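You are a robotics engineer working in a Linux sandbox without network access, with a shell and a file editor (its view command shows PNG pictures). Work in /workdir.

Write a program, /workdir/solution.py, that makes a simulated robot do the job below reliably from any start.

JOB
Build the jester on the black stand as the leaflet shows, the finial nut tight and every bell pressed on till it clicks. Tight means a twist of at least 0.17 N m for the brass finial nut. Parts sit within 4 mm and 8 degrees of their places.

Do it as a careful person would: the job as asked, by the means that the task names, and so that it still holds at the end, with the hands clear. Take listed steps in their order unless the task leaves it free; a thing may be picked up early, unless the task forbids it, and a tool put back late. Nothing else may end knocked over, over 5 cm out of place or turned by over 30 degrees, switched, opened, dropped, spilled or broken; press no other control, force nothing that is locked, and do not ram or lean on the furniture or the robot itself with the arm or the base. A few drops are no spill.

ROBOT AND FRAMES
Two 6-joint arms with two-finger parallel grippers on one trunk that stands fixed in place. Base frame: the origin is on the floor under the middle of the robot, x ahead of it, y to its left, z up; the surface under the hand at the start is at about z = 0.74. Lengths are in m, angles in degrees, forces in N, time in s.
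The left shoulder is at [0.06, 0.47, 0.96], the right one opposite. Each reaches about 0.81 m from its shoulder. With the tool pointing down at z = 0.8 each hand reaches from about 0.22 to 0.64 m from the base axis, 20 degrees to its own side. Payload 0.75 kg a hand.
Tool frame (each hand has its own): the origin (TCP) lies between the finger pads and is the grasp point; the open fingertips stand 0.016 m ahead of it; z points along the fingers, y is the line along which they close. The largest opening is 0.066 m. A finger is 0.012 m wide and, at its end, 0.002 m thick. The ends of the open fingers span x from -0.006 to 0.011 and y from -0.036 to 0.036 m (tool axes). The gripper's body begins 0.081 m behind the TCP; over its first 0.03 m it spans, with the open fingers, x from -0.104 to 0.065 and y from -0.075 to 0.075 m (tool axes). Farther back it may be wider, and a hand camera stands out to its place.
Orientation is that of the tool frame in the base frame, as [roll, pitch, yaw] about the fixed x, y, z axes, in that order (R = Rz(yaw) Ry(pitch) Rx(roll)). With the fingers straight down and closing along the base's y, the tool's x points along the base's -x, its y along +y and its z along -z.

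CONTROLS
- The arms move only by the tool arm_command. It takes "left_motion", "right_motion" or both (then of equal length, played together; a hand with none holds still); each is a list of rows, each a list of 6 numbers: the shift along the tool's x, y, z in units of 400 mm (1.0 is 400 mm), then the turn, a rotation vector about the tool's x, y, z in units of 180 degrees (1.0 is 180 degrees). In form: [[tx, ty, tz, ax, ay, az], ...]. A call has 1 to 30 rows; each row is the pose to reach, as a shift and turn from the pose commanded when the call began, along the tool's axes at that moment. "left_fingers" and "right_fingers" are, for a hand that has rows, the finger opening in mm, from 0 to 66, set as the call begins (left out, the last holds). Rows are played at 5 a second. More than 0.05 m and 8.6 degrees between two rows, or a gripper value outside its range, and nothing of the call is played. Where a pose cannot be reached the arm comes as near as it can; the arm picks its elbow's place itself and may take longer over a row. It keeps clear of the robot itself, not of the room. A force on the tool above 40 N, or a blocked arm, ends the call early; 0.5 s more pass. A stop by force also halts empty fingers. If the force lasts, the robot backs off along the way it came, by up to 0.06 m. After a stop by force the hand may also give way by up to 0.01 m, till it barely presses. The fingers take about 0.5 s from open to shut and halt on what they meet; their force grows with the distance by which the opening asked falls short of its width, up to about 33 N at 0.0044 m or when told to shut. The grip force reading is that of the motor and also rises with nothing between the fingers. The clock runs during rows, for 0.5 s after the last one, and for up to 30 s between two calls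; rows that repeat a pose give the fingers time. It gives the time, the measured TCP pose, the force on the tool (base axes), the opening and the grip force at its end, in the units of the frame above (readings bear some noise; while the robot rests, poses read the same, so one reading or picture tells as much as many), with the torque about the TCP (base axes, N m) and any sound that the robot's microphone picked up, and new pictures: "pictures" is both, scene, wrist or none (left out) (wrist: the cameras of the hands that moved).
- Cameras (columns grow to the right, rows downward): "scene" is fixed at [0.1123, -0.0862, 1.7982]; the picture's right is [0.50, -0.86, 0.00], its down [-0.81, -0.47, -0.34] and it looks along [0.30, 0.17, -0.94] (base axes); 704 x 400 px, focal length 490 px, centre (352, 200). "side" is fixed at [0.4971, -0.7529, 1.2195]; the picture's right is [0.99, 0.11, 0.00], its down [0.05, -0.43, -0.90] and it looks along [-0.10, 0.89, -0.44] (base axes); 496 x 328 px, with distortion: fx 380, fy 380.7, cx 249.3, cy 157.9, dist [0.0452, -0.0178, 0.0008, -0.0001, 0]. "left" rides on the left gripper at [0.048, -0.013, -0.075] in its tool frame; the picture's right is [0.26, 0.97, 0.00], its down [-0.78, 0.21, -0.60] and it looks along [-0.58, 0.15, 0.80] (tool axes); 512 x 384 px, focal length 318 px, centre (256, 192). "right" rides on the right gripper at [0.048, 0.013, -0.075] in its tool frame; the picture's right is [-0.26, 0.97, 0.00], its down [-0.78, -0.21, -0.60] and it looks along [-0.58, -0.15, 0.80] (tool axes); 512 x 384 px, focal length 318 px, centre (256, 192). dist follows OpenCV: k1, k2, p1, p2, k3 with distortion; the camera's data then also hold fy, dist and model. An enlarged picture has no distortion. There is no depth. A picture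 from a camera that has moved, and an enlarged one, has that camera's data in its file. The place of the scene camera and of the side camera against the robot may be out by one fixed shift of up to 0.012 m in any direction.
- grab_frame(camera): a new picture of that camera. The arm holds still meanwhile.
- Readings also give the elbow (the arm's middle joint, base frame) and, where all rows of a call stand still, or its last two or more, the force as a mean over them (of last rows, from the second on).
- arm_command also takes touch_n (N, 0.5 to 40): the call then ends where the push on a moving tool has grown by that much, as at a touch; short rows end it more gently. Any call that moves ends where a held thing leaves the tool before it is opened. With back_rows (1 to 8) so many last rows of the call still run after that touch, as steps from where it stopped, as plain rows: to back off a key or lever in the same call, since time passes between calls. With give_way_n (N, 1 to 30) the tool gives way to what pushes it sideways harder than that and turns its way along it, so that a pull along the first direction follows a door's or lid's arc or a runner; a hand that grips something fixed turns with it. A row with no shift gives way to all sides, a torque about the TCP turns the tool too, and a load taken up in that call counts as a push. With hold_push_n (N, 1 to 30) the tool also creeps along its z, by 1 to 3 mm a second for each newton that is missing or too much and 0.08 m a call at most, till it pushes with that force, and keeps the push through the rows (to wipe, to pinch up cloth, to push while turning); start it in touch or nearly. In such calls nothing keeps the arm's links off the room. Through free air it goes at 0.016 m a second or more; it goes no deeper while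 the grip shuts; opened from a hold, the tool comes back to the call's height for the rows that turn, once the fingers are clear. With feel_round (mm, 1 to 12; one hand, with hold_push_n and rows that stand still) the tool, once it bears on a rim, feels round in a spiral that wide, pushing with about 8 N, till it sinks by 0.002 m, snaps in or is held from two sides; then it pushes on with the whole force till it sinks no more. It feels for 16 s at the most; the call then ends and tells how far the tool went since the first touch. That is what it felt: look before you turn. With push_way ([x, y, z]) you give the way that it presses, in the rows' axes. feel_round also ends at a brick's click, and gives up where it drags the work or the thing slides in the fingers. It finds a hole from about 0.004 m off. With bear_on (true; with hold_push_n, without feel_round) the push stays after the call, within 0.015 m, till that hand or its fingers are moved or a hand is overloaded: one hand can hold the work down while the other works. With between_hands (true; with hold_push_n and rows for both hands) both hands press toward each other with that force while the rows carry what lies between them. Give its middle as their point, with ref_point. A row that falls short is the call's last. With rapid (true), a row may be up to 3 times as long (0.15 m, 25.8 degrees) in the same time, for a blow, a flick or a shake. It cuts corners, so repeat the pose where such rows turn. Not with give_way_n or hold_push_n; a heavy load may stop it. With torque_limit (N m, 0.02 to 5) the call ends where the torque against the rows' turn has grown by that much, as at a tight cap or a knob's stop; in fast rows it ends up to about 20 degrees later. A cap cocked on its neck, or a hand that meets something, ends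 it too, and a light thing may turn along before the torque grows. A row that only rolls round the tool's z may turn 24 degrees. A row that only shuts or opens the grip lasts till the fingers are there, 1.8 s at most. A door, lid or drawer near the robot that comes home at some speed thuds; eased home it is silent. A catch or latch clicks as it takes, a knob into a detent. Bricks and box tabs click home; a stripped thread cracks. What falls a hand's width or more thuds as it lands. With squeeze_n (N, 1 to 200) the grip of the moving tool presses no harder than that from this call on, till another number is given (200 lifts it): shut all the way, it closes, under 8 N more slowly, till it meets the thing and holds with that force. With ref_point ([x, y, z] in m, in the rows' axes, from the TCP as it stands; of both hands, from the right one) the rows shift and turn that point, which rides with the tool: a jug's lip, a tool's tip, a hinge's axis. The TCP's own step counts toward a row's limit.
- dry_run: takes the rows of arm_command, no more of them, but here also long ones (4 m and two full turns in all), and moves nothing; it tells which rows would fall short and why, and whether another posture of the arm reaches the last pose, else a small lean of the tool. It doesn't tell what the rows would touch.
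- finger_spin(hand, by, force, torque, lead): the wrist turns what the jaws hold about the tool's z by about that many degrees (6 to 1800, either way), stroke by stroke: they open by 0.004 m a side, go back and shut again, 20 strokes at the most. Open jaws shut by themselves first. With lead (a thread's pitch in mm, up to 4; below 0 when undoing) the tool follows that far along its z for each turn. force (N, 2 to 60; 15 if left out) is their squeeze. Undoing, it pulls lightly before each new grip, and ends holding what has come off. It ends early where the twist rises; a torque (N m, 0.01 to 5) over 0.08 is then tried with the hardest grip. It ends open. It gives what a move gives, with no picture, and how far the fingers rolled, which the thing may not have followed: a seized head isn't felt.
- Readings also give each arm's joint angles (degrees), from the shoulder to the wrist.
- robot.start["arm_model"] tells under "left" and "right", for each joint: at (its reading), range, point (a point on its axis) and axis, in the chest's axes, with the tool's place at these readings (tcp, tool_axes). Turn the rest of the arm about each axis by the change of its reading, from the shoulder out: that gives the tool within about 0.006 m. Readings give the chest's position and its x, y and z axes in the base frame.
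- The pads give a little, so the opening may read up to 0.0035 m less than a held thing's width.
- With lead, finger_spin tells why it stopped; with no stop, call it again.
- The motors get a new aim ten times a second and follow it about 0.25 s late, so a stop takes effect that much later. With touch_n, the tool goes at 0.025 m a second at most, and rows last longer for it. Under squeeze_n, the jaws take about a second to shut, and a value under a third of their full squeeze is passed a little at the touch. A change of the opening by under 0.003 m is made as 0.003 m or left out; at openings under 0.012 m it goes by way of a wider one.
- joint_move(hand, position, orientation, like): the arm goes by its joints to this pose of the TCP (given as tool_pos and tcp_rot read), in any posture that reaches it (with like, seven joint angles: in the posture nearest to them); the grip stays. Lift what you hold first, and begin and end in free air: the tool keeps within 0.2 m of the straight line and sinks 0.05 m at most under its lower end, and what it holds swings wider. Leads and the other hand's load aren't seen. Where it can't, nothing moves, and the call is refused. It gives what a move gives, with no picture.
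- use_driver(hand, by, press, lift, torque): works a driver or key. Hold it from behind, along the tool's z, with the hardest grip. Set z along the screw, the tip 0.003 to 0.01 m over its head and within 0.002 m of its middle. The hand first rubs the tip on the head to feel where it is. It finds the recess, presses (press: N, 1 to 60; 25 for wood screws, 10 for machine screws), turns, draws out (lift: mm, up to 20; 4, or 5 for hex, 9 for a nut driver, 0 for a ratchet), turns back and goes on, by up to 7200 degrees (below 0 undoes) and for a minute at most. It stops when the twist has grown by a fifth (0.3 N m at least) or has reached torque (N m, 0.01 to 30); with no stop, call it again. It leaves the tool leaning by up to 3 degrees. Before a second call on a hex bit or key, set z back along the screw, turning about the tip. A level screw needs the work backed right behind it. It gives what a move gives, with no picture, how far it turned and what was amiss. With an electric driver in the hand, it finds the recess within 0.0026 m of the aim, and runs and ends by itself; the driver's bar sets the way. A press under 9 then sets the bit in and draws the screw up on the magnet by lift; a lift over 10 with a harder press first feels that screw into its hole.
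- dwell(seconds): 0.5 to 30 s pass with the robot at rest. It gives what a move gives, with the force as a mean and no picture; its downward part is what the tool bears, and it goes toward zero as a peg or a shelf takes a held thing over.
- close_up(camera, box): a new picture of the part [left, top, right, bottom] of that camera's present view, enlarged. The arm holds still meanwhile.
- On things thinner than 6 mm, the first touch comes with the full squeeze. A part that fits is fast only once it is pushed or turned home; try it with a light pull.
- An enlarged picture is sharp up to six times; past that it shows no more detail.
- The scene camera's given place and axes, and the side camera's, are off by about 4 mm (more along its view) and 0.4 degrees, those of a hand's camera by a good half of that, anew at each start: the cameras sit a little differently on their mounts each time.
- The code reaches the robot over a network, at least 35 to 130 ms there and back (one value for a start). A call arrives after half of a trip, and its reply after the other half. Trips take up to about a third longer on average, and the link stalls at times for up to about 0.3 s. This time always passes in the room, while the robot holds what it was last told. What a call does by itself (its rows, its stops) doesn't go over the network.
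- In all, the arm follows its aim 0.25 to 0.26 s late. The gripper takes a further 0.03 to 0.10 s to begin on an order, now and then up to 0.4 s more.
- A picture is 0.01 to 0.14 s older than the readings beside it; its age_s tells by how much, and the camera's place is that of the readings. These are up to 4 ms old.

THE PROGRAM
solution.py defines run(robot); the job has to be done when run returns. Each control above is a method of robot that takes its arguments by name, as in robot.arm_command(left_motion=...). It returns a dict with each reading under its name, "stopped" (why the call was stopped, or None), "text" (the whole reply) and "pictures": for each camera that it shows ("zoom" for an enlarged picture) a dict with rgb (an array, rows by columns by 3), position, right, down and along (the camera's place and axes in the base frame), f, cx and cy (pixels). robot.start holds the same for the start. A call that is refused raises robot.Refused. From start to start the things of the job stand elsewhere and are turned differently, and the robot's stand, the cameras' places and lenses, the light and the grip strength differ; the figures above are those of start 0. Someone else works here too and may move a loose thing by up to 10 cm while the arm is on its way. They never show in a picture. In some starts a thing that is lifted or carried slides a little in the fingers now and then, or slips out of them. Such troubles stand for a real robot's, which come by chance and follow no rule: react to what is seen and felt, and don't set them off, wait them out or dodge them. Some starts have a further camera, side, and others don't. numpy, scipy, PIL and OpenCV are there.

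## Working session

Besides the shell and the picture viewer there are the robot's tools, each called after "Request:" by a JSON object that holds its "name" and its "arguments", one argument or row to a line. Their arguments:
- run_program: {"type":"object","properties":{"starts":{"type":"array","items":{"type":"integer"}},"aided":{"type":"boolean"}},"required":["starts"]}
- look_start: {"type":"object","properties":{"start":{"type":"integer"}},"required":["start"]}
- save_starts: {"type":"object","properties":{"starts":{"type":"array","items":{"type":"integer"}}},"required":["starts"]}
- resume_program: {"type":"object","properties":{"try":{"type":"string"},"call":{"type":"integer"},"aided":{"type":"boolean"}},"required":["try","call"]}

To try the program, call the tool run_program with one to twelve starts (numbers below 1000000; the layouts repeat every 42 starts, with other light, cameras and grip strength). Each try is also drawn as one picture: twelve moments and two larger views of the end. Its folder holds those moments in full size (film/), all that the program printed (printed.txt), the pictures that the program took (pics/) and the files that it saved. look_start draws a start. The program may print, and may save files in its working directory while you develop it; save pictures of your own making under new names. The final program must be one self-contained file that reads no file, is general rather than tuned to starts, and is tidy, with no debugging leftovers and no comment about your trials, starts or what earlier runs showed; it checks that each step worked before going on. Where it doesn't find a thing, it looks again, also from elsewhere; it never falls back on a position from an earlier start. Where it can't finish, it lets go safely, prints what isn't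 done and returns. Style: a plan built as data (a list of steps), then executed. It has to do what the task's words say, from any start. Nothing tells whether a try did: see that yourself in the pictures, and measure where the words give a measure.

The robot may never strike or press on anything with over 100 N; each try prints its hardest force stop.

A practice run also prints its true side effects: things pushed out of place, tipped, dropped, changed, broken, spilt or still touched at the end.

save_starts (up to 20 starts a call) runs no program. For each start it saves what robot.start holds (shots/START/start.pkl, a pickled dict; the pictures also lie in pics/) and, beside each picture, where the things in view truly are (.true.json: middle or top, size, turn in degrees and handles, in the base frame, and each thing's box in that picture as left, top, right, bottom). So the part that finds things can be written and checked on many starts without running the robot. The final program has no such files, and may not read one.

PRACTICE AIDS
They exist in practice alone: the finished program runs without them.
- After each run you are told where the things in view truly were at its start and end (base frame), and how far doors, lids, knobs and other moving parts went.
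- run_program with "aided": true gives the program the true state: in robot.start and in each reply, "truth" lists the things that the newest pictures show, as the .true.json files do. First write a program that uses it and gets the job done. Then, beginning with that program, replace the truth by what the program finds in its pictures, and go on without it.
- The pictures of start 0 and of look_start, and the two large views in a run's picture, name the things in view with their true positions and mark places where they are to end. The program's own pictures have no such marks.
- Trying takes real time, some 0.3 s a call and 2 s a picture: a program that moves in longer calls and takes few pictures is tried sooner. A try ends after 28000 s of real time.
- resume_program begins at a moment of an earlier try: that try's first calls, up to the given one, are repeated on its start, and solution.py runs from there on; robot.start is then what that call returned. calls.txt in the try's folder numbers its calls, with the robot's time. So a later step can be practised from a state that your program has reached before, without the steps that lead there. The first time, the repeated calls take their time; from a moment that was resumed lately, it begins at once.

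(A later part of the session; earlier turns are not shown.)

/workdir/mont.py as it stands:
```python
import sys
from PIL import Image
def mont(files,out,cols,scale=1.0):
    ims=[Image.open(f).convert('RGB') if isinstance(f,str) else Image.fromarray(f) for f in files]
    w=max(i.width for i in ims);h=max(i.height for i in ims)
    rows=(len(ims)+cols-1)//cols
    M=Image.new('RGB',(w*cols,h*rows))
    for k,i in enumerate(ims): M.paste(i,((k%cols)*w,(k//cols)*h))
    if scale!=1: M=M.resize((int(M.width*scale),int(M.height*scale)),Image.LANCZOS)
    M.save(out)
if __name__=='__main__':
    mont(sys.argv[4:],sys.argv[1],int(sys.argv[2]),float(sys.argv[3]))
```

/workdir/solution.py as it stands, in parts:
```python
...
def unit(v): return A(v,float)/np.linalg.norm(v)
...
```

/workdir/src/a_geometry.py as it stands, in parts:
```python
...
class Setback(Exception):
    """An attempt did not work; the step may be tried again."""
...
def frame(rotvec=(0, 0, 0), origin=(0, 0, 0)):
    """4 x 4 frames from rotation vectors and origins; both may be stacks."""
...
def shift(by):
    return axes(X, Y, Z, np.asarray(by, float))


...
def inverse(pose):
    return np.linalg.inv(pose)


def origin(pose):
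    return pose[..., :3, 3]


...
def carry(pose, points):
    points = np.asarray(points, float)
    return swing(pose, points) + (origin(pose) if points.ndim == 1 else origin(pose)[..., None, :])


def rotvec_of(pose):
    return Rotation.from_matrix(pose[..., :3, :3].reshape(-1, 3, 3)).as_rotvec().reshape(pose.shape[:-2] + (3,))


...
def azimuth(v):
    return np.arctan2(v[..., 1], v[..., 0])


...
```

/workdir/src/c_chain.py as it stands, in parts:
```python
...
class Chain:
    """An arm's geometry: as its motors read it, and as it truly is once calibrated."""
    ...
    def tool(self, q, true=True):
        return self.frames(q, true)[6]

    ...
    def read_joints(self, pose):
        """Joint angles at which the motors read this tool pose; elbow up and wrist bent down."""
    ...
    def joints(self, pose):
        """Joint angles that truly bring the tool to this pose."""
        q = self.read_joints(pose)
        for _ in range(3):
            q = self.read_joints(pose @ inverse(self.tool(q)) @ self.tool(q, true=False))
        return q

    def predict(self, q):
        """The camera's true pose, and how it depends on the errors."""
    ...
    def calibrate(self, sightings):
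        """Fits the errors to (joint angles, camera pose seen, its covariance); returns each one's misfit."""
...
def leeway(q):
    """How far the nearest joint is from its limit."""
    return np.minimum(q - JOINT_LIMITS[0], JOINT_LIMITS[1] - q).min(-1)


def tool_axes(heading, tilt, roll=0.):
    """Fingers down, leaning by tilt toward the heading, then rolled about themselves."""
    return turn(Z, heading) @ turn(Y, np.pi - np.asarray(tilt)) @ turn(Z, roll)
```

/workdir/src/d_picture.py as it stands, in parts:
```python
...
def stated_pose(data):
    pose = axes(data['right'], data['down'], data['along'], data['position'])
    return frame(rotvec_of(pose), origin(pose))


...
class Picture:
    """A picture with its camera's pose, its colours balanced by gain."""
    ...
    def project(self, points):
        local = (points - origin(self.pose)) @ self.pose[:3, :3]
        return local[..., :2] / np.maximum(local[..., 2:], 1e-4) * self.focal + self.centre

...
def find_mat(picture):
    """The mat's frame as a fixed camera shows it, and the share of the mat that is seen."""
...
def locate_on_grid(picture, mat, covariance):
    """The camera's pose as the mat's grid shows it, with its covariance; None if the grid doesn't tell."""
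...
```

```bash
cd /workdir; cat > src/f_arm.py <<'E'


# ---------------------------------------------------------------- driving an arm

class Arm:
    """Moves one arm along joint paths, making up for the friction in its joints."""

    def __init__(self, robot, side):
        self.robot, self.side = robot, side
        start = robot.start
        self.chain = Chain(start['arm_model'][side], np.round(start['chest position'], 3))
        self.sign = start['arm_model'][side]['axis'][0][2]
        self.note(start)
        self.chain.mount = inverse(self.chain.tool(self.q)) @ stated_pose(start['pictures'][side])
        self.aim = self.q
        self.lag = np.zeros(6)
        self.bias = np.zeros(6)
        self.gain = np.ones(3)
        self.sightings = []
        self.held = None
        self.grip = None

    def note(self, reply):
        self.reply = reply
        angles = Rotation.from_euler('xyz', reply[self.side + '_tcp_rot'], degrees=True)
        self.q = self.chain.read_joints(frame(angles.as_rotvec(), reply[self.side + '_tool_pos']))
        self.width = reply[self.side + '_gripper_width']
        self.force = np.array(reply[self.side + '_force'])
        return reply

    @property
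    def pose(self):
        return self.chain.tool(self.q)

    def take_aim(self):
        """Commands the present pose outright, so that the commanded pose is known again."""
        pose = self.chain.tool(self.q, true=False)
        self.aim, self.lag = self.q, np.zeros(6)
        self.note(self.robot.joint_move(
            hand=self.side, position=origin(pose).tolist(), like=self.reply[self.side + '_joint angles'],
            orientation=Rotation.from_matrix(pose[:3, :3]).as_euler('xyz', degrees=True).tolist()))

    def play(self, aims, opening=None, **options):
        """Sends joint aims as rows; returns the words of the replies."""
        aims = self.paced([self.aim] + list(aims), 0.045, 8 * DEG)
        if opening is not None:
            options[self.side + '_fingers'] = float(np.clip(opening / MM, 0, 66))
        words = ''
        for first in range(0, len(aims), 30):
            batch = aims[first:first + 30]
            moves = inverse(self.chain.tool(self.aim, true=False)) @ self.chain.tool(batch, true=False)
            options[self.side + '_motion'] = np.hstack([origin(moves) / 0.4, rotvec_of(moves) / np.pi]).tolist()
            words += self.note(self.robot.arm_command(**options))['text']
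            self.aim = batch[-1]
            if self.reply['stopped']:
                self.aim, self.lag = self.q, np.zeros(6)
                raise Setback('the %s arm was stopped: %s' % (self.side, self.reply['stopped']))
        return words

    def paced(self, path, length, angle):
        """The path after its first point, in steps no longer than given."""
        steps = []
        for a, b in zip(path, path[1:]):
            poses = self.chain.tool(np.linspace(a, b, 9))
            pieces = 8 * gap(poses[:-1], poses[1:])
            count = max(norm(pieces[:, :3], axis=1).max() / length, norm(pieces[:, 3:], axis=1).max() / angle,
                        abs(b - a).max() / angle)
            steps.extend(np.linspace(a, b, int(count) + 2)[1:])
        return np.array(steps)

    def dead_band(self, q):
        """How far the aim leads each joint when it turns backward, and when it turns forward."""
        frames = self.chain.frames(q)
        load = norm(((origin(frames[3]) + origin(frames[6])) / 2 - self.chain.shoulder)[:2])
        return np.array([[-0.16, -0.9 - 3.1 * load, -0.75, -0.2, -0.18, -0.2],
                         [0.16, -0.17, -0.05, 0.2, 0.18, 0.2]]) * DEG + self.bias

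    def led(self, path):
        """Aims that make the joints follow the path in spite of their friction."""
        aims, last = [], self.aim - self.lag
        for q in path:
            backward, forward = self.dead_band(q)
            self.lag = np.where(q > last + 1e-5, forward, np.where(q < last - 1e-5, backward, self.lag))
            aims.append(q + self.lag)
            last = q
        return aims

    def follow(self, path, pace=0.04, rest=1, **options):
        steps = list(self.paced([self.aim - self.lag] + list(path), pace, 7.5 * DEG))
        return self.play(self.led(steps + steps[-1:] * rest), **options)

    def slide(self, by, pace=0.008, **options):
        """Moves straight on from the pose last asked for."""
        start = self.chain.tool(self.aim - self.lag)
        shares = np.linspace(0, 1, int(norm(by) / pace) + 2)[1:, None]
        return self.follow(self.chain.joints(shift(shares * by) @ start), **options)

    def fingers(self, opening, rows=4, **options):
        return self.play([self.aim] * rows, opening, **options)

    def settle(self, pose, point=(0, 0, 0), within=0.4 * MM, tries=5):
        """Comes down on a pose with each joint turning one known way, until a point of the tool is in line."""
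        q = self.chain.joints(pose)
        run_up = np.array([0.4, 0.7, 1.0, -1.0, -1.5, 1.0]) * DEG
        for attempt in range(tries):
            self.follow([q - run_up * share for share in (1.2, 1.2, 1, 0.6, 0.3, 0.12, 0.03, 0)])
            self.bias = np.clip(self.bias + (q - self.q) * (0.5 if attempt else 0.7), -DEG, DEG)
            miss = norm((carry(self.pose, point) - carry(pose, point))[:2])
            if miss < within:
                break
        return miss
E
cat > exp/dev0.py <<'E'
import pickle,builtins,time
from PIL import Image
np.set_printoptions(linewidth=200,suppress=True,precision=2)
_lf=open('log.txt','w')
def print(*a): builtins.print(*a,file=_lf,flush=True)
E
cat > exp/e7.py <<'E'
def run(robot):
    P={t['name'].split()[-1]:np.array(t['centre']) for t in robot.start['truth']}
    A={h:Arm(robot,h) for h in ('left','right')}; D={}
    d=robot.start['pictures']['scene']; mat,_=find_mat(Picture(d,stated_pose(d)))
    park={'left':np.array([50,-10,100,0,80,0])*DEG,'right':np.array([-50,-10,100,0,80,0])*DEG}
    for h,a in A.items(): a.take_aim(); a.follow([park[h]])
    def look(h,c,az,tilt,dist,name,half=None,roll=0,ray=(0,-.3,1),w=66):
        a=A[h]; ch=a.chain; c=np.array(c); R=tool_axes(azimuth(c-ch.shoulder)+az*DEG,tilt*DEG,roll*DEG)
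        T=shift(c-carry(R@ch.lens,dist*unit(ray)))@R; q=ch.joints(T)
        if leeway(q)<0 or norm(gap(T,ch.tool(q)))>1e-3: print('skip',name,q/DEG); return
        up=lambda q:ch.joints(shift(Z*max(0,.96-ch.tool(q)[2,3]))@ch.tool(q))
        a.follow([up(a.q),up(q),q],rest=4,opening=w*MM)
        d=robot.grab_frame(camera=h)['pictures'][h]; q=ch.read_joints(stated_pose(d)@inverse(ch.mount)); cam,J=ch.predict(q)
        r=locate_on_grid(Picture(d,cam),mat,J@ch.covariance@J.T+READING_NOISE)
        if r: a.sightings.append((q,*r)); ch.calibrate(a.sightings); print(name,gap(cam@inverse(ch.lens),r[0]@inverse(ch.lens))/([MM]*3+[DEG]*3))
        D[name]=dict(h=h,q=q,qt=a.q,pics=[d],grid=r,other={k:(b.q,b.width) for k,b in A.items()})
        if half:
            u,v=np.clip(Picture(d,ch.predict(q)[0]).project(c),[half,half*.75],[512-half,384-half*.75])
            D[name]['pics'].append(robot.close_up(camera=h,box=[int(x) for x in (u-half,v-half*.75,u+half,v+half*.75)])['pictures']['zoom'])
        Image.fromarray(D[name]['pics'][-1]['rgb']).save(name+'.png')
    for h,c in (('left',[.5,.36,.75]),('right',[.4,-.16,.75])):
        for k,(az,t,r) in enumerate(((0,-15,0),(60,-10,0),(-60,0,0),(30,20,100),(-30,20,-100))): look(h,c,az,t,.33,f'c_{h}{k}',roll=r,ray=(0,0,1))
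        A[h].follow([park[h]])
    for n,d in (('ruff',.2),('frill',.2),('head',.19),('crown',.21),('nut',.2)):
        for k,(az,t,r) in enumerate(((0,-10,0),(40,25,0),(-30,30,0),(0,10,150),(0,10,-100))):
            look('left',P[n],az,t,d,f'o_{n}{k}',half=48 if n=='nut' else 128 if n=='ruff' else 80,roll=r)
    for k,(az,t,z,d,hf) in enumerate(((0,0,.9,.16,48),(30,30,.9,.16,48),(-20,45,.89,.16,48),(0,35,.79,.27,100),(30,10,.79,.3,100),(-20,55,.89,.16,48))):
        look('left',[*P['stand'][:2],z],az,t,d,f'o_stand{k}',half=hf)
    A['left'].follow([park['left']])
    for i,c in enumerate(([.586,-.026,.756],[.589,-.097,.756],[.513,-.301,.752])):
        for k,(az,t,r) in enumerate(((0,25,0),(-25,35,0),(25,35,0),(0,30,150),(0,30,-120))):
            look('right',c,az,t,.19,f'o_horn{i}{k}',half=100,roll=r)
    for i,c in enumerate(([.324,-.088,.76],[.438,-.259,.759],[.34,-.336,.748])):
        for k,(az,t,r) in enumerate(((0,0,0),(-50,30,0),(35,42,0),(120,15,0),(-120,15,0))):
            look('right',c,az,t,.16,f'o_bell{i}{k}',half=44,roll=r)
    for k,(az,t,z,d,hf) in enumerate(((20,45,.89,.16,48),(20,35,.79,.27,100))):
        look('right',[*P['stand'][:2],z],az,t,d,f'o_stand{k+6}',half=hf)
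    for k,(az,w) in enumerate(((-45,66),(-45,16),(45,16),(0,66),(-135,16))):
        a=A['left']; a.follow([a.chain.joints(shift([.46,.14,1.02])@tool_axes(az*DEG,0))],opening=w*MM,rest=3)
        look('right',[.46,.14,1.03],0,60,.18,f'o_hand{k}a',half=100)
        look('right',[.46,.14,1.10],0,62,.3,f'o_hand{k}b',half=160,ray=(0,-.1,1))
        pic=robot.start['pictures']['side']; u,v=Picture(pic,stated_pose(pic)).project(np.array([.46,.14,1.1])); v=int(max(v-50,0)); u=int(u)
        z=robot.close_up(camera='side',box=[u-75,v,u+75,v+100])['pictures']['zoom']; Image.fromarray(z['rgb']).save(f'o_side{k}.png'); D[f'side{k}']=dict(pics=[z],other={k:(b.q,b.width) for k,b in A.items()})
    pickle.dump(dict(D=D,mat=mat,cal={h:(a.chain.__dict__,a.sightings) for h,a in A.items()}),open('D.pkl','wb'))
E
cat src/?_*.py exp/dev0.py exp/e7.py > solution.py
```

```text
(no output)
```

Request:
{"name": "run_program", "arguments": {
  "starts": [3],
  "aided": true
}}

```text
start 3: the program ran to its end; ended at 588 s after 283 calls; force stops 0; side effects: none; picture: runs/009_start3/film.png
truly, at the start (base frame, m): black jester stand middle [0.419, 0.081, 0.827], turned -22.0 degrees; purple ruff middle [0.537, 0.295, 0.757], turned -126.0 degrees; yellow frill middle [0.35, 0.488, 0.755], turned -148.0 degrees; masked jester head middle [0.328, 0.31, 0.777], turned -19.0 degrees; harlequin crown middle [0.322, 0.225, 0.76], turned 176.0 degrees; red horn middle [0.513, -0.301, 0.752], turned -119.0 degrees; green horn middle [0.59, -0.295, 0.752], turned -52.0 degrees; red horn middle [0.586, -0.026, 0.756], turned -145.0 degrees; green horn middle [0.589, -0.097, 0.756], turned 23.0 degrees; brass finial nut middle [0.426, 0.295, 0.762], turned 96.0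 degrees; silver bell middle [0.378, -0.035, 0.76], turned -79.0 degrees; gold bell middle [0.438, -0.259, 0.759], turned 37.0 degrees; silver bell middle [0.424, -0.034, 0.76], turned -8.0 degrees; gold bell middle [0.34, -0.336, 0.748], turned 0.0 degrees; silver bell middle [0.324, -0.088, 0.76], turned 106.0 degrees; gold bell middle [0.297, 0.039, 0.759], turned -172.0 degrees
truly, at the end (base frame, m): black jester stand middle [0.419, 0.081, 0.827], turned -22.0 degrees; purple ruff middle [0.537, 0.295, 0.757], turned -126.0 degrees; yellow frill middle [0.35, 0.488, 0.755], turned -148.0 degrees; masked jester head middle [0.328, 0.31, 0.777], turned -19.0 degrees; harlequin crown middle [0.322, 0.225, 0.76], turned 176.0 degrees; red horn middle [0.513, -0.301, 0.752], turned -119.0 degrees; green horn middle [0.59, -0.295, 0.752], turned -52.0 degrees; red horn middle [0.586, -0.026, 0.756], turned -145.0 degrees; green horn middle [0.589, -0.097, 0.756], turned 23.0 degrees; brass finial nut middle [0.426, 0.295, 0.762], turned 96.0 degrees; silver bell middle [0.378, -0.035, 0.76], turned -79.0 degrees; gold bell middle [0.438, -0.259, 0.759], turned 37.0 degrees; silver bell middle [0.424, -0.034, 0.76], turned -8.0 degrees; gold bell middle [0.436, -0.338, 0.749], turned -171.0 degrees; silver bell middle [0.324, -0.088, 0.76], turned 106.0 degrees; gold bell middle [0.297, 0.039, 0.759], turned -172.0 degrees
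```

```bash
cd /workdir/runs/009*; cut -c1-70 log.txt | paste - - | head -50; rm ../../v/m?.png; python3 ../../mont.py ../../v/m1.png 4 0.98 o_hand[0-3]a.png o_hand[0-3]b.png o_side[0124].png;  python3 ../../mont.py ../../v/m2.png 4 0.98 $(ls o_bell{01,02,12,20,21,22,23,24}.png o_nut2.png o_stand{2,3}.png o_horn01.png)
```

```text
c_left0 [ -4.4  -12.88  -1.99  -0.6   -1.47  -0.73]	c_left1 [-1.15 -0.58  0.54 -0.02 -0.08 -0.01]
c_left2 [-0.86  0.21  0.7   0.43  0.07  0.04]	c_left3 [ 0.92 -1.16  0.52  0.08  0.11 -0.05]
c_left4 [-0.25  0.3  -0.28  0.   -0.04 -0.02]	c_right0 [-6.61 -9.12 -0.99  4.63  0.97 -0.56]
c_right1 [-0.26  1.44  0.1  -0.25  0.27  0.02]	c_right2 [-1.46  0.08  0.13  0.06 -0.24 -0.01]
c_right3 [-0.04  1.05 -0.37 -0.15 -0.02 -0.05]	c_right4 [-0.52  0.64 -0.78  0.03 -0.19  0.05]
o_ruff0 [-0.31 -0.05 -0.71 -0.04  0.03  0.01]	o_ruff1 [ 0.09  0.2   0.55 -0.1   0.08 -0.13]
o_ruff2 [-0.05  0.44 -0.33  0.02  0.06 -0.07]	o_ruff3 [ 0.38  0.17  0.2  -0.03  0.13  0.01]
o_ruff4 [-0.14 -0.16 -0.08  0.04  0.01  0.01]	o_frill0 [0.37 0.25 0.21 0.03 0.03 0.01]
o_frill1 [-0.11  0.19  0.13 -0.06  0.05 -0.09]	o_frill2 [-0.2   0.14  0.48 -0.    0.01  0.  ]
o_frill3 [ 0.13 -0.13  0.19  0.02  0.11  0.04]	o_frill4 [ 0.18  0.6  -0.76 -0.06  0.05 -0.28]
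o_head0 [ 0.15 -0.08 -0.15 -0.03 -0.04 -0.02]	o_head1 [-0.58  0.17 -0.36  0.04 -0.14 -0.05]
o_head2 [-0.1  -0.18 -0.3   0.01 -0.14  0.04]	o_head3 [-0.06  0.25 -0.46 -0.15 -0.01  0.02]
o_head4 [-0.06  0.1  -0.   -0.03 -0.05  0.02]	o_crown0 [ 0.27 -0.11  0.15 -0.02  0.12 -0.01]
o_crown1 [-0.56  0.08  0.34 -0.02  0.01 -0.02]	o_crown2 [ 0.28 -0.28 -0.41 -0.04 -0.13 -0.03]
o_crown3 [-0.1   0.05 -0.11 -0.05 -0.08  0.06]	o_crown4 [-0.03 -0.07  0.22  0.01  0.   -0.03]
o_nut0 [ 0.24 -0.12 -0.15  0.    0.    0.  ]	o_nut1 [ 0.11  0.24  0.1   0.   -0.03 -0.03]
o_nut2 [-0.09  0.05 -0.14 -0.05 -0.08 -0.  ]	o_nut3 [ 0.17  0.04  0.04 -0.02  0.03  0.  ]
o_nut4 [ 0.02  0.09  0.36 -0.05  0.04  0.02]	o_stand0 [-0.71 -0.19 -0.37  0.03 -0.11  0.05]
o_stand1 [-0.53 -0.15 -0.1   0.02 -0.11  0.  ]	o_stand2 [-0.1  -0.12  0.24  0.06  0.03  0.02]
o_stand3 [ 0.05  0.06 -0.83 -0.1  -0.09 -0.09]	o_stand4 [ 0.59  0.27  0.05 -0.02  0.11 -0.  ]
o_horn00 [-0.06  1.08 -0.33  0.09 -0.1   0.02]	o_horn01 [ 0.16 -0.42  0.8   0.04  0.03  0.01]
o_horn02 [ 0.4   0.2   0.67  0.05 -0.23  0.04]	o_horn03 [-1.02 -0.45 -0.53  0.08 -0.04  0.04]
o_horn04 [-0.05 -0.07 -0.53  0.14  0.1  -0.06]	o_horn10 [ 0.17  0.47  0.33 -0.15  0.07 -0.05]
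o_horn11 [ 0.72 -0.19 -0.34  0.06  0.    0.14]	o_horn12 [ 0.33 -0.01  0.79 -0.19  0.31 -0.06]
o_horn13 [-0.18  0.66  0.33 -0.16 -0.07  0.03]	o_horn14 [ 0.52  0.04 -0.57  0.05  0.23  0.06]
o_horn22 [-1.18  0.02 -0.01  0.06 -0.21 -0.09]	o_horn23 [ 0.11 -0.08 -0.1  -0.06  0.03 -0.  ]
o_horn24 [-0.23 -0.42  0.17 -0.02 -0.13 -0.07]	o_bell00 [ 0.47 -0.44  0.3   0.09  0.12  0.02]
o_bell01 [ 0.42 -0.4   0.05  0.01  0.08  0.05]	o_bell02 [-0.31  0.02 -0.58  0.02 -0.16 -0.02]
o_bell03 [-0.7  -0.02 -0.14 -0.09 -0.29  0.02]	o_bell04 [-0.14  0.2  -0.37 -0.11 -0.12 -0.02]
o_bell10 [-0.07  0.13  0.02  0.01 -0.1   0.02]	o_bell11 [-0.02  0.76  0.31 -0.3   0.19 -0.26]
o_bell12 [-0.37 -0.03 -0.28  0.18 -0.11 -0.02]	o_bell13 [ 0.13  0.02  0.32 -0.02 -0.12 -0.05]
o_bell14 [-0.12 -0.15 -0.56 -0.01  0.01  0.04]	o_bell20 [-0.03 -0.03 -0.55  0.24 -0.1  -0.05]
o_bell21 [-0.22 -0.25  0.86 -0.03  0.28 -0.04]	o_bell23 [ 0.04  0.14 -0.36  0.09 -0.13 -0.01]
o_stand6 [ 0.16 -0.2   0.22 -0.06  0.02 -0.01]	o_stand7 [-0.11 -0.27 -0.2   0.07 -0.03  0.04]
```

```bash
cd /workdir && ls -la && ls src exp runs v && wc -l src/* && cat src/a_geometry.py
```

```text
total 84
drwxr-xr-x 10 agent agent  4096 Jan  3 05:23 .
drwxr-xr-x 22 root  root   4096 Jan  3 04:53 ..
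drwxr-xr-x  2 agent agent  4096 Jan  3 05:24 exp
-rw-r--r--  1 agent agent   416 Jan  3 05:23 lib.py
-rw-r--r--  1 agent agent   564 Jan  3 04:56 mont.py
drwxr-xr-x  2 agent agent  4096 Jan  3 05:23 old
drwxr-xr-x  2 agent agent  4096 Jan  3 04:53 pics
-rw-r--r--  1 agent agent   878 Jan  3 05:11 plot.py
drwxr-xr-x 12 agent agent  4096 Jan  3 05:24 runs
drwxr-xr-x 22 agent agent  4096 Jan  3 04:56 shots
-rw-r--r--  1 agent agent 25431 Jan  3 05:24 solution.py
drwxr-xr-x  2 agent agent  4096 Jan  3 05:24 src
drwxr-xr-x  3 agent agent  4096 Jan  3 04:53 start0
-rw-r--r--  1 agent agent  1184 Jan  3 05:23 t1.py
drwxr-xr-x  2 agent agent  4096 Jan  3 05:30 v
exp:
dev0.py
e1.py
e2.py
e3.py
e4.py
e5.py
e6.py
e7.py

runs:
002_start4
003_start0
004_start11
004_start3
005_start0
005_start3
006_start3
007_start3
008_start3
009_start3

src:
a_geometry.py
c_chain.py
d_picture.py
f_arm.py
kin0.py

v:
cal_004_start11.pkl
cal_004_start3.pkl
m1.png
m2.png
ortho_004_start11.npy
ortho_004_start3.npy
  108 src/a_geometry.py
  115 src/c_chain.py
  152 src/d_picture.py
  111 src/f_arm.py
   64 src/kin0.py
  550 total
"""Builds the jester on its stand, step by step as the leaflet shows."""
import itertools
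import re
from dataclasses import dataclass

import cv2
import numpy as np
from numpy.linalg import norm
from scipy.interpolate import CubicSpline
from scipy.ndimage import map_coordinates
from scipy.spatial.transform import Rotation

MM = 1e-3
DEG = np.pi / 180
X, Y, Z = np.eye(3)
TABLE_Z = 0.740
MAT_Z = 0.749
MAT_HALF = np.array([0.16, 0.40])


class Setback(Exception):
    """An attempt did not work; the step may be tried again."""


# ---------------------------------------------------------------- frames

def unit(v):
    v = np.asarray(v, float)
    return v / np.maximum(norm(v, axis=-1, keepdims=True), 1e-12)


def dot(a, b):
    return np.einsum('...i,...i', a, b)


def frame(rotvec=(0, 0, 0), origin=(0, 0, 0)):
    """4 x 4 frames from rotation vectors and origins; both may be stacks."""
    rotvec, origin = np.broadcast_arrays(np.asarray(rotvec, float), np.asarray(origin, float))
    lead = rotvec.shape[:-1]
    out = np.zeros(lead + (4, 4))
    out[..., :3, :3] = Rotation.from_rotvec(rotvec.reshape(-1, 3).copy()).as_matrix().reshape(lead + (3, 3))
    out[..., :3, 3] = origin
    out[..., 3, 3] = 1
    return out


def axes(x, y, z, origin):
    columns = np.stack(np.broadcast_arrays(x, y, z, origin), -1)
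    return np.concatenate([columns, np.broadcast_to([0, 0, 0, 1.], columns.shape[:-2] + (1, 4))], -2)


def shift(by):
    return axes(X, Y, Z, np.asarray(by, float))


def turn(axis, angle):
    return frame(np.multiply.outer(angle, axis))


def inverse(pose):
    return np.linalg.inv(pose)


def origin(pose):
    return pose[..., :3, 3]


def swing(pose, vectors):
    return vectors @ np.swapaxes(pose[..., :3, :3], -1, -2)


def carry(pose, points):
    points = np.asarray(points, float)
    return swing(pose, points) + (origin(pose) if points.ndim == 1 else origin(pose)[..., None, :])


def rotvec_of(pose):
    return Rotation.from_matrix(pose[..., :3, :3].reshape(-1, 3, 3)).as_rotvec().reshape(pose.shape[:-2] + (3,))


def gap(start, end):
    """Shift and turn (outer axes, about the frame's own origin) that lead from start to end."""
    return np.concatenate([origin(end) - origin(start), rotvec_of(end @ inverse(start))], -1)


def nudged(pose, step):
    """The converse of gap."""
    step = np.asarray(step, float)
    out = frame(step[..., 3:]) @ pose
    out[..., :3, 3] = origin(pose) + step[..., :3]
    return out


def spread(metres, degrees):
    """Covariance of a pose from the standard deviations of its shift and turn."""
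    return np.diag(np.r_[np.broadcast_to(metres, 3), np.broadcast_to(degrees, 3) * DEG] ** 2)


def azimuth(v):
    return np.arctan2(v[..., 1], v[..., 0])


def wrapped(value, period=2 * np.pi):
    return (value + period / 2) % period - period / 2


def lattice(*ranges):
    return np.array(list(itertools.product(*ranges)), float)
```

```bash
cd /workdir && cat src/c_chain.py src/d_picture.py
```

```text
# ---------------------------------------------------------------- kinematics

JOINT_AXES = (Z, Y, Y, X, Y, X)
TOOL_AXES = axes(-Z, Y, X, np.zeros(3))
JOINT_LIMITS = np.array([[-170, -95, 22, -165, 14, -168], [170, 67, 170, 165, 121, 168]]) * DEG


class Chain:
    """An arm's geometry: as its motors read it, and as it truly is once calibrated."""

    def __init__(self, model, chest):
        points = np.array(model['point'])
        self.shoulder = points[1] + chest
        self.upper, self.fore = norm(points[3] - points[1]), norm(points[5] - points[3])
        self.hand = norm(model['tcp'] - points[5])
        rise = points[3] - points[1]
        self.crook = np.arctan2(dot(np.cross(Z, rise), model['axis'][1]), rise[2]) - model['at'][1] * DEG
        self.links = [shift(self.shoulder), np.eye(4),
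                      shift(carry(turn(Y, self.crook), self.upper * Z)) @ turn(Y, -np.pi / 2),
                      shift(self.fore * X), np.eye(4), np.eye(4), shift(self.hand * X) @ TOOL_AXES]
        self.mount = np.eye(4)
        self.errors = np.zeros((7, 6))
        doubt = np.tile([1 * MM] * 3 + [0.15 * DEG] * 3, (7, 1))
        doubt[:6, 3:] += np.array(JOINT_AXES) * np.array([[1], [1], [1], [3], [3], [4]]) * DEG
        doubt[0] = [15 * MM, 15 * MM, 5 * MM, 0.5 * DEG, 0.5 * DEG, 1.5 * DEG]
        doubt[6] = [2.5 * MM] * 3 + [0.25 * DEG] * 3
        self.doubt = doubt.ravel()
        self.covariance = np.diag(self.doubt ** 2)

    def frames(self, q, true=True):
        """The frame before each joint, then the tool's."""
        out, pose = [], np.eye(4)
        flaws = frame(self.errors[:, 3:] * true, self.errors[:, :3] * true)
        for k, axis in enumerate(JOINT_AXES):
            pose = pose @ (self.links[k] @ flaws[k])
            out.append(pose)
            pose = pose @ turn(axis, q[..., k])
        return out + [pose @ self.links[6]]

    def tool(self, q, true=True):
        return self.frames(q, true)[6]

    @property
    def lens(self):
        """The camera's true frame in the tool's."""
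        return self.mount @ frame(self.errors[6, 3:], self.errors[6, :3])

    def jacobian(self, q, point=(0, 0, 0)):
        """Shift and turn, for each joint, of a point that rides with the tool."""
        frames = self.frames(q)
        ways = np.array([swing(f, axis) for f, axis in zip(frames, JOINT_AXES)])
        arms = carry(frames[6], point) - origin(np.array(frames[:6]))
        return np.vstack([np.cross(ways, arms).T, ways.T])

    def read_joints(self, pose):
        """Joint angles at which the motors read this tool pose; elbow up and wrist bent down."""
        wrist = origin(pose) - self.hand * pose[..., :3, 2] - self.shoulder
        far = norm(wrist, axis=-1)
        bend = np.arccos(np.clip((far ** 2 - self.upper ** 2 - self.fore ** 2) / (2 * self.upper * self.fore), -1, 1))
        lean = np.arccos(wrist[..., 2] / far) - np.arctan2(self.fore * np.sin(bend),
                                                           self.upper + self.fore * np.cos(bend))
        waist = azimuth(wrist)
        r = turn(Y, np.pi / 2 - lean - bend) @ turn(Z, -waist) @ pose @ TOOL_AXES.T
        return np.stack([waist, lean - self.crook, bend + self.crook, np.arctan2(r[..., 1, 0], -r[..., 2, 0]),
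                         np.arccos(np.clip(r[..., 0, 0], -1, 1)), np.arctan2(r[..., 0, 1], r[..., 0, 2])], -1)

    def joints(self, pose):
        """Joint angles that truly bring the tool to this pose."""
        q = self.read_joints(pose)
        for _ in range(3):
            q = self.read_joints(pose @ inverse(self.tool(q)) @ self.tool(q, true=False))
        return q

    def predict(self, q):
        """The camera's true pose, and how it depends on the errors."""
        frames = self.frames(q)
        camera = frames[6] @ self.lens
        blocks = []
        for f in frames[:6] + [camera]:
            r = f[:3, :3]
            blocks.append(np.block([[r, np.cross(r.T, origin(camera) - origin(f)).T], [np.zeros((3, 3)), r]]))
        return camera, np.hstack(blocks)

    def calibrate(self, sightings):
        """Fits the errors to (joint angles, camera pose seen, its covariance); returns each one's misfit."""
        misfits = np.zeros(len(sightings))
        for trusting in (True, True, False, False):
            normal = np.diag(self.doubt ** -2.)
            pull = -normal @ self.errors.ravel()
            for k, (q, seen, covariance) in enumerate(sightings):
                camera, slope = self.predict(q)
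                off = gap(camera, seen)
                weight = np.linalg.inv(covariance + READING_NOISE)
                misfits[k] = off @ weight @ off
                if not trusting:
                    weight = weight / (1 + misfits[k] / 20)
                normal, pull = normal + slope.T @ weight @ slope, pull + slope.T @ weight @ off
            self.covariance = np.linalg.inv(normal)
            self.errors = self.errors + (self.covariance @ pull).reshape(7, 6)
        return misfits


READING_NOISE = spread(0.15 * MM, 0.03)


def leeway(q):
    """How far the nearest joint is from its limit."""
    return np.minimum(q - JOINT_LIMITS[0], JOINT_LIMITS[1] - q).min(-1)


def tool_axes(heading, tilt, roll=0.):
    """Fingers down, leaning by tilt toward the heading, then rolled about themselves."""
    return turn(Z, heading) @ turn(Y, np.pi - np.asarray(tilt)) @ turn(Z, roll)


# ---------------------------------------------------------------- pictures and the mat's grid

GRID_PITCH = 0.05
GRID_LINES = (np.array([-150.5, -100, -50, 0, 50, 100, 150.5]) * MM,
              np.r_[-390.8, np.arange(-350, 351, 50), 390.2] * MM)
MAT_COLOUR = np.array([110., 126., 126.])


def stated_pose(data):
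    pose = axes(data['right'], data['down'], data['along'], data['position'])
    return frame(rotvec_of(pose), origin(pose))


def sample(image, uv):
    """Bilinear samples of an image at a stack of pixel places; nothing outside."""
    flat = np.clip(uv.reshape(-1, 2), -9, 9999).astype(np.float32)
    rows = np.resize(flat, (len(flat) // 1024 + 1, 1024, 2))
    values = cv2.remap(image, rows, None, cv2.INTER_LINEAR)
    return values.reshape((-1,) + image.shape[2:])[:len(flat)].reshape(uv.shape[:-1] + image.shape[2:])


class Picture:
    """A picture with its camera's pose, its colours balanced by gain."""

    def __init__(self, data, pose, gain=1.):
        self.rgb = (data['rgb'] * gain).astype(np.float32)
        self.focal = data['f']
        self.centre = np.array([data['cx'], data['cy']]) - 0.5
        self.size = np.array(self.rgb.shape[1::-1])
        self.pose = pose
        self.hands = []
        self.paints = {}

    def project(self, points):
        local = (points - origin(self.pose)) @ self.pose[:3, :3]
        return local[..., :2] / np.maximum(local[..., 2:], 1e-4) * self.focal + self.centre

    def shows(self, uv, margin=2):
        return ((uv > margin) & (uv < self.size - 1 - margin)).all(-1)

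    def local_rays(self, uv):
        return np.concatenate([(uv - self.centre) / self.focal, np.ones(uv.shape[:-1] + (1,))], -1)

    def on_level(self, uv, height):
        return on_level(self.pose, self.local_rays(uv), height)

    def pixels(self, stride):
        rows, columns = np.mgrid[0:self.size[1]:stride, 0:self.size[0]:stride]
        return np.stack([columns.ravel(), rows.ravel()], -1)

    def ground(self):
        """+1 where the picture has the mat's colour, -1 where it has the table's."""
        red, green, blue = np.moveaxis(cv2.GaussianBlur(self.rgb, (0, 0), 1.5) + 1, -1, 0)
        mat = (red < 1.15 * blue) & (blue < 1.4 * red) & (green ** 2 > 1.04 * red * blue) & (abs(green - 125) < 55)
        wood = (red > 1.25 * blue) & (red < 2.1 * blue) & (green > 95)
        return mat.astype(np.float32) - wood

    def grid_points(self, reach):
        """Middles of the thin light lines on the mat, and the direction across each."""
        width = max(1.3, 0.0005 * self.focal / reach)
        light = cv2.GaussianBlur(np.log(self.rgb.sum(2) + 10), (0, 0), width)
        dy, dx = np.gradient(light)
        (dxy, dxx), dyy = np.gradient(dx), np.gradient(dy, axis=0)
        angle = 0.5 * np.arctan2(-2 * dxy, dyy - dxx)
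        split = np.hypot((dxx - dyy) / 2, dxy)
        curve = (dxx + dyy) / 2 - split - 1e-9
        offset = -(dx * np.cos(angle) + dy * np.sin(angle)) / curve
        on_mat = cv2.erode((self.ground() > 0).astype(np.uint8), np.ones((int(7 * width),) * 2), borderValue=0) > 0
        strength = -curve * width ** 2
        floor = max(0.007, 3 * np.median(abs(strength[on_mat]))) if on_mat.any() else 1
        rows, columns = np.nonzero(on_mat & (abs(offset) < 0.55) & (strength > floor) & (split > -0.3 * curve))
        across = np.stack([np.cos(angle[rows, columns]), np.sin(angle[rows, columns])], -1)
        return np.stack([columns, rows], -1) + across * offset[rows, columns, None], across


def on_level(pose, local_rays, height):
    """Where rays from a camera meet a level plane."""
    rays, start = swing(pose, local_rays), origin(pose)[..., None, :]
    return start + rays * (height - start[..., 2:]) / np.minimum(rays[..., 2:], -1e-3)


def find_mat(picture):
    """The mat's frame as a fixed camera shows it, and the share of the mat that is seen."""
    cell = 4 * MM
    xs, ys = np.arange(0.1, 0.85, cell), np.arange(-0.8, 0.9, cell)
    ground = picture.ground()
    inner = tuple(int(n) | 1 for n in 2 * MAT_HALF[::-1] / cell)
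    outer = tuple(n + 12 for n in inner)
    places = np.stack(np.broadcast_arrays(xs[:, None], ys, MAT_Z), -1)
    found = []
    for yaw in np.arange(-8, 8.1, 0.5) * DEG:
        turned = carry(turn(Z, yaw), places)
        plan = sample(ground, picture.project(turned))
        inside = cv2.boxFilter(plan, -1, inner, normalize=False)
        score = 2 * inside - cv2.boxFilter(plan, -1, outer, normalize=False)
        best = np.unravel_index(score.argmax(), score.shape)
        found.append((score[best], frame(yaw * Z, turned[best]), inside[best] / np.prod(inner)))
    return max(found, key=lambda f: f[0])[1:]


def grid_guess(picture, rays, along, pose):
    """A first camera pose over the mat (in its frame) when the given one may be several degrees out."""
    tilts = np.arange(-6, 6.1, 2)
    poses = nudged(pose, lattice([0], [0], [-0.006, 0.006], tilts * DEG, tilts * DEG, np.arange(-12, 12.1, 1.5) * DEG))
    stride = len(rays) // 700 + 1
    rays, along = rays[::stride], along[::stride]
    run = abs(on_level(pose, along, 0) - on_level(pose, rays, 0))
    family = np.stack([run[:, 0] < run[:, 1], run[:, 0] >= run[:, 1]], -1)
    waves = (np.exp(2j * np.pi / GRID_PITCH * on_level(poses, rays, 0)[..., :2]) * family).sum(1)
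    best = abs(waves).sum(1).argmax()
    slides = (lattice([-1, 0, 1], [-1, 0, 1]) - np.angle(waves[best]) / (2 * np.pi)) * GRID_PITCH
    pixels = picture.pixels(4)
    places = on_level(poses[best], picture.local_rays(pixels), 0)[:, :2]
    inside = (abs(places + slides[:, None]) < MAT_HALF).all(-1)
    agreement = inside @ sample(picture.ground(), pixels) - 2000 * norm(slides, axis=1)
    return shift(np.r_[slides[agreement.argmax()], 0]) @ poses[best]


def locate_on_grid(picture, mat, covariance):
    """The camera's pose as the mat's grid shows it, with its covariance; None if the grid doesn't tell."""
    start = pose = inverse(mat) @ picture.pose
    uv, across = picture.grid_points(1.2 * pose[2, 3])
    near = norm(on_level(pose, picture.local_rays(uv), 0) - origin(pose), axis=1) < min(0.55, 3.5 * pose[2, 3])
    if near.sum() < 150:
        return None
    uv, across = uv[near], across[near]
    rays, along = picture.local_rays(uv), picture.local_rays(uv + across[:, ::-1] * [-1, 1])
    beside = picture.local_rays(uv + across)
    if np.trace(covariance[3:, 3:]) > (1.2 * DEG) ** 2:
        pose = grid_guess(picture, rays, along, pose)
    prior = np.linalg.inv(100 * covariance)
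    for tolerance in (6, 5, 4, 3, 2, 1.5, 1, 0.7, 0.5, 0.5):
        places = on_level(pose, rays, 0)
        run = abs(unit(on_level(pose, along, 0) - places))
        normals = np.where(run[:, :1] < run[:, 1:2], X, Y)
        offs = [places[:, k, None] - GRID_LINES[k] for k in (0, 1)]
        offs = np.stack([o[np.arange(len(o)), abs(o).argmin(1)] for o in offs], -1)
        pixel = abs(dot(on_level(pose, beside, 0) - places, normals)) + 1e-6
        misses = dot(offs, normals[:, :2]) / pixel
        arms = places - origin(pose)
        pushes = normals - Z * (dot(arms, normals) / arms[:, 2])[:, None]
        slope = np.hstack([pushes, np.cross(arms, pushes)]) / pixel[:, None]
        usable = (run[:, :2].min(1) < 0.3) & (abs(places[:, :2]) < MAT_HALF).all(1)
        weights = usable / (1 + (misses / tolerance) ** 2) ** 2 / 0.8 ** 2
        normal = slope.T @ (slope * weights[:, None]) + prior
        pose = nudged(pose, np.linalg.solve(normal, prior @ gap(pose, start) - slope.T @ (weights * misses)))
    if (usable & (abs(misses) < 0.8)).sum() < max(120, 0.4 * len(uv)):
        return None
    to_room = np.kron(np.eye(2), mat[:3, :3])
    return mat @ pose, to_room @ np.linalg.inv(normal) @ to_room.T
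```

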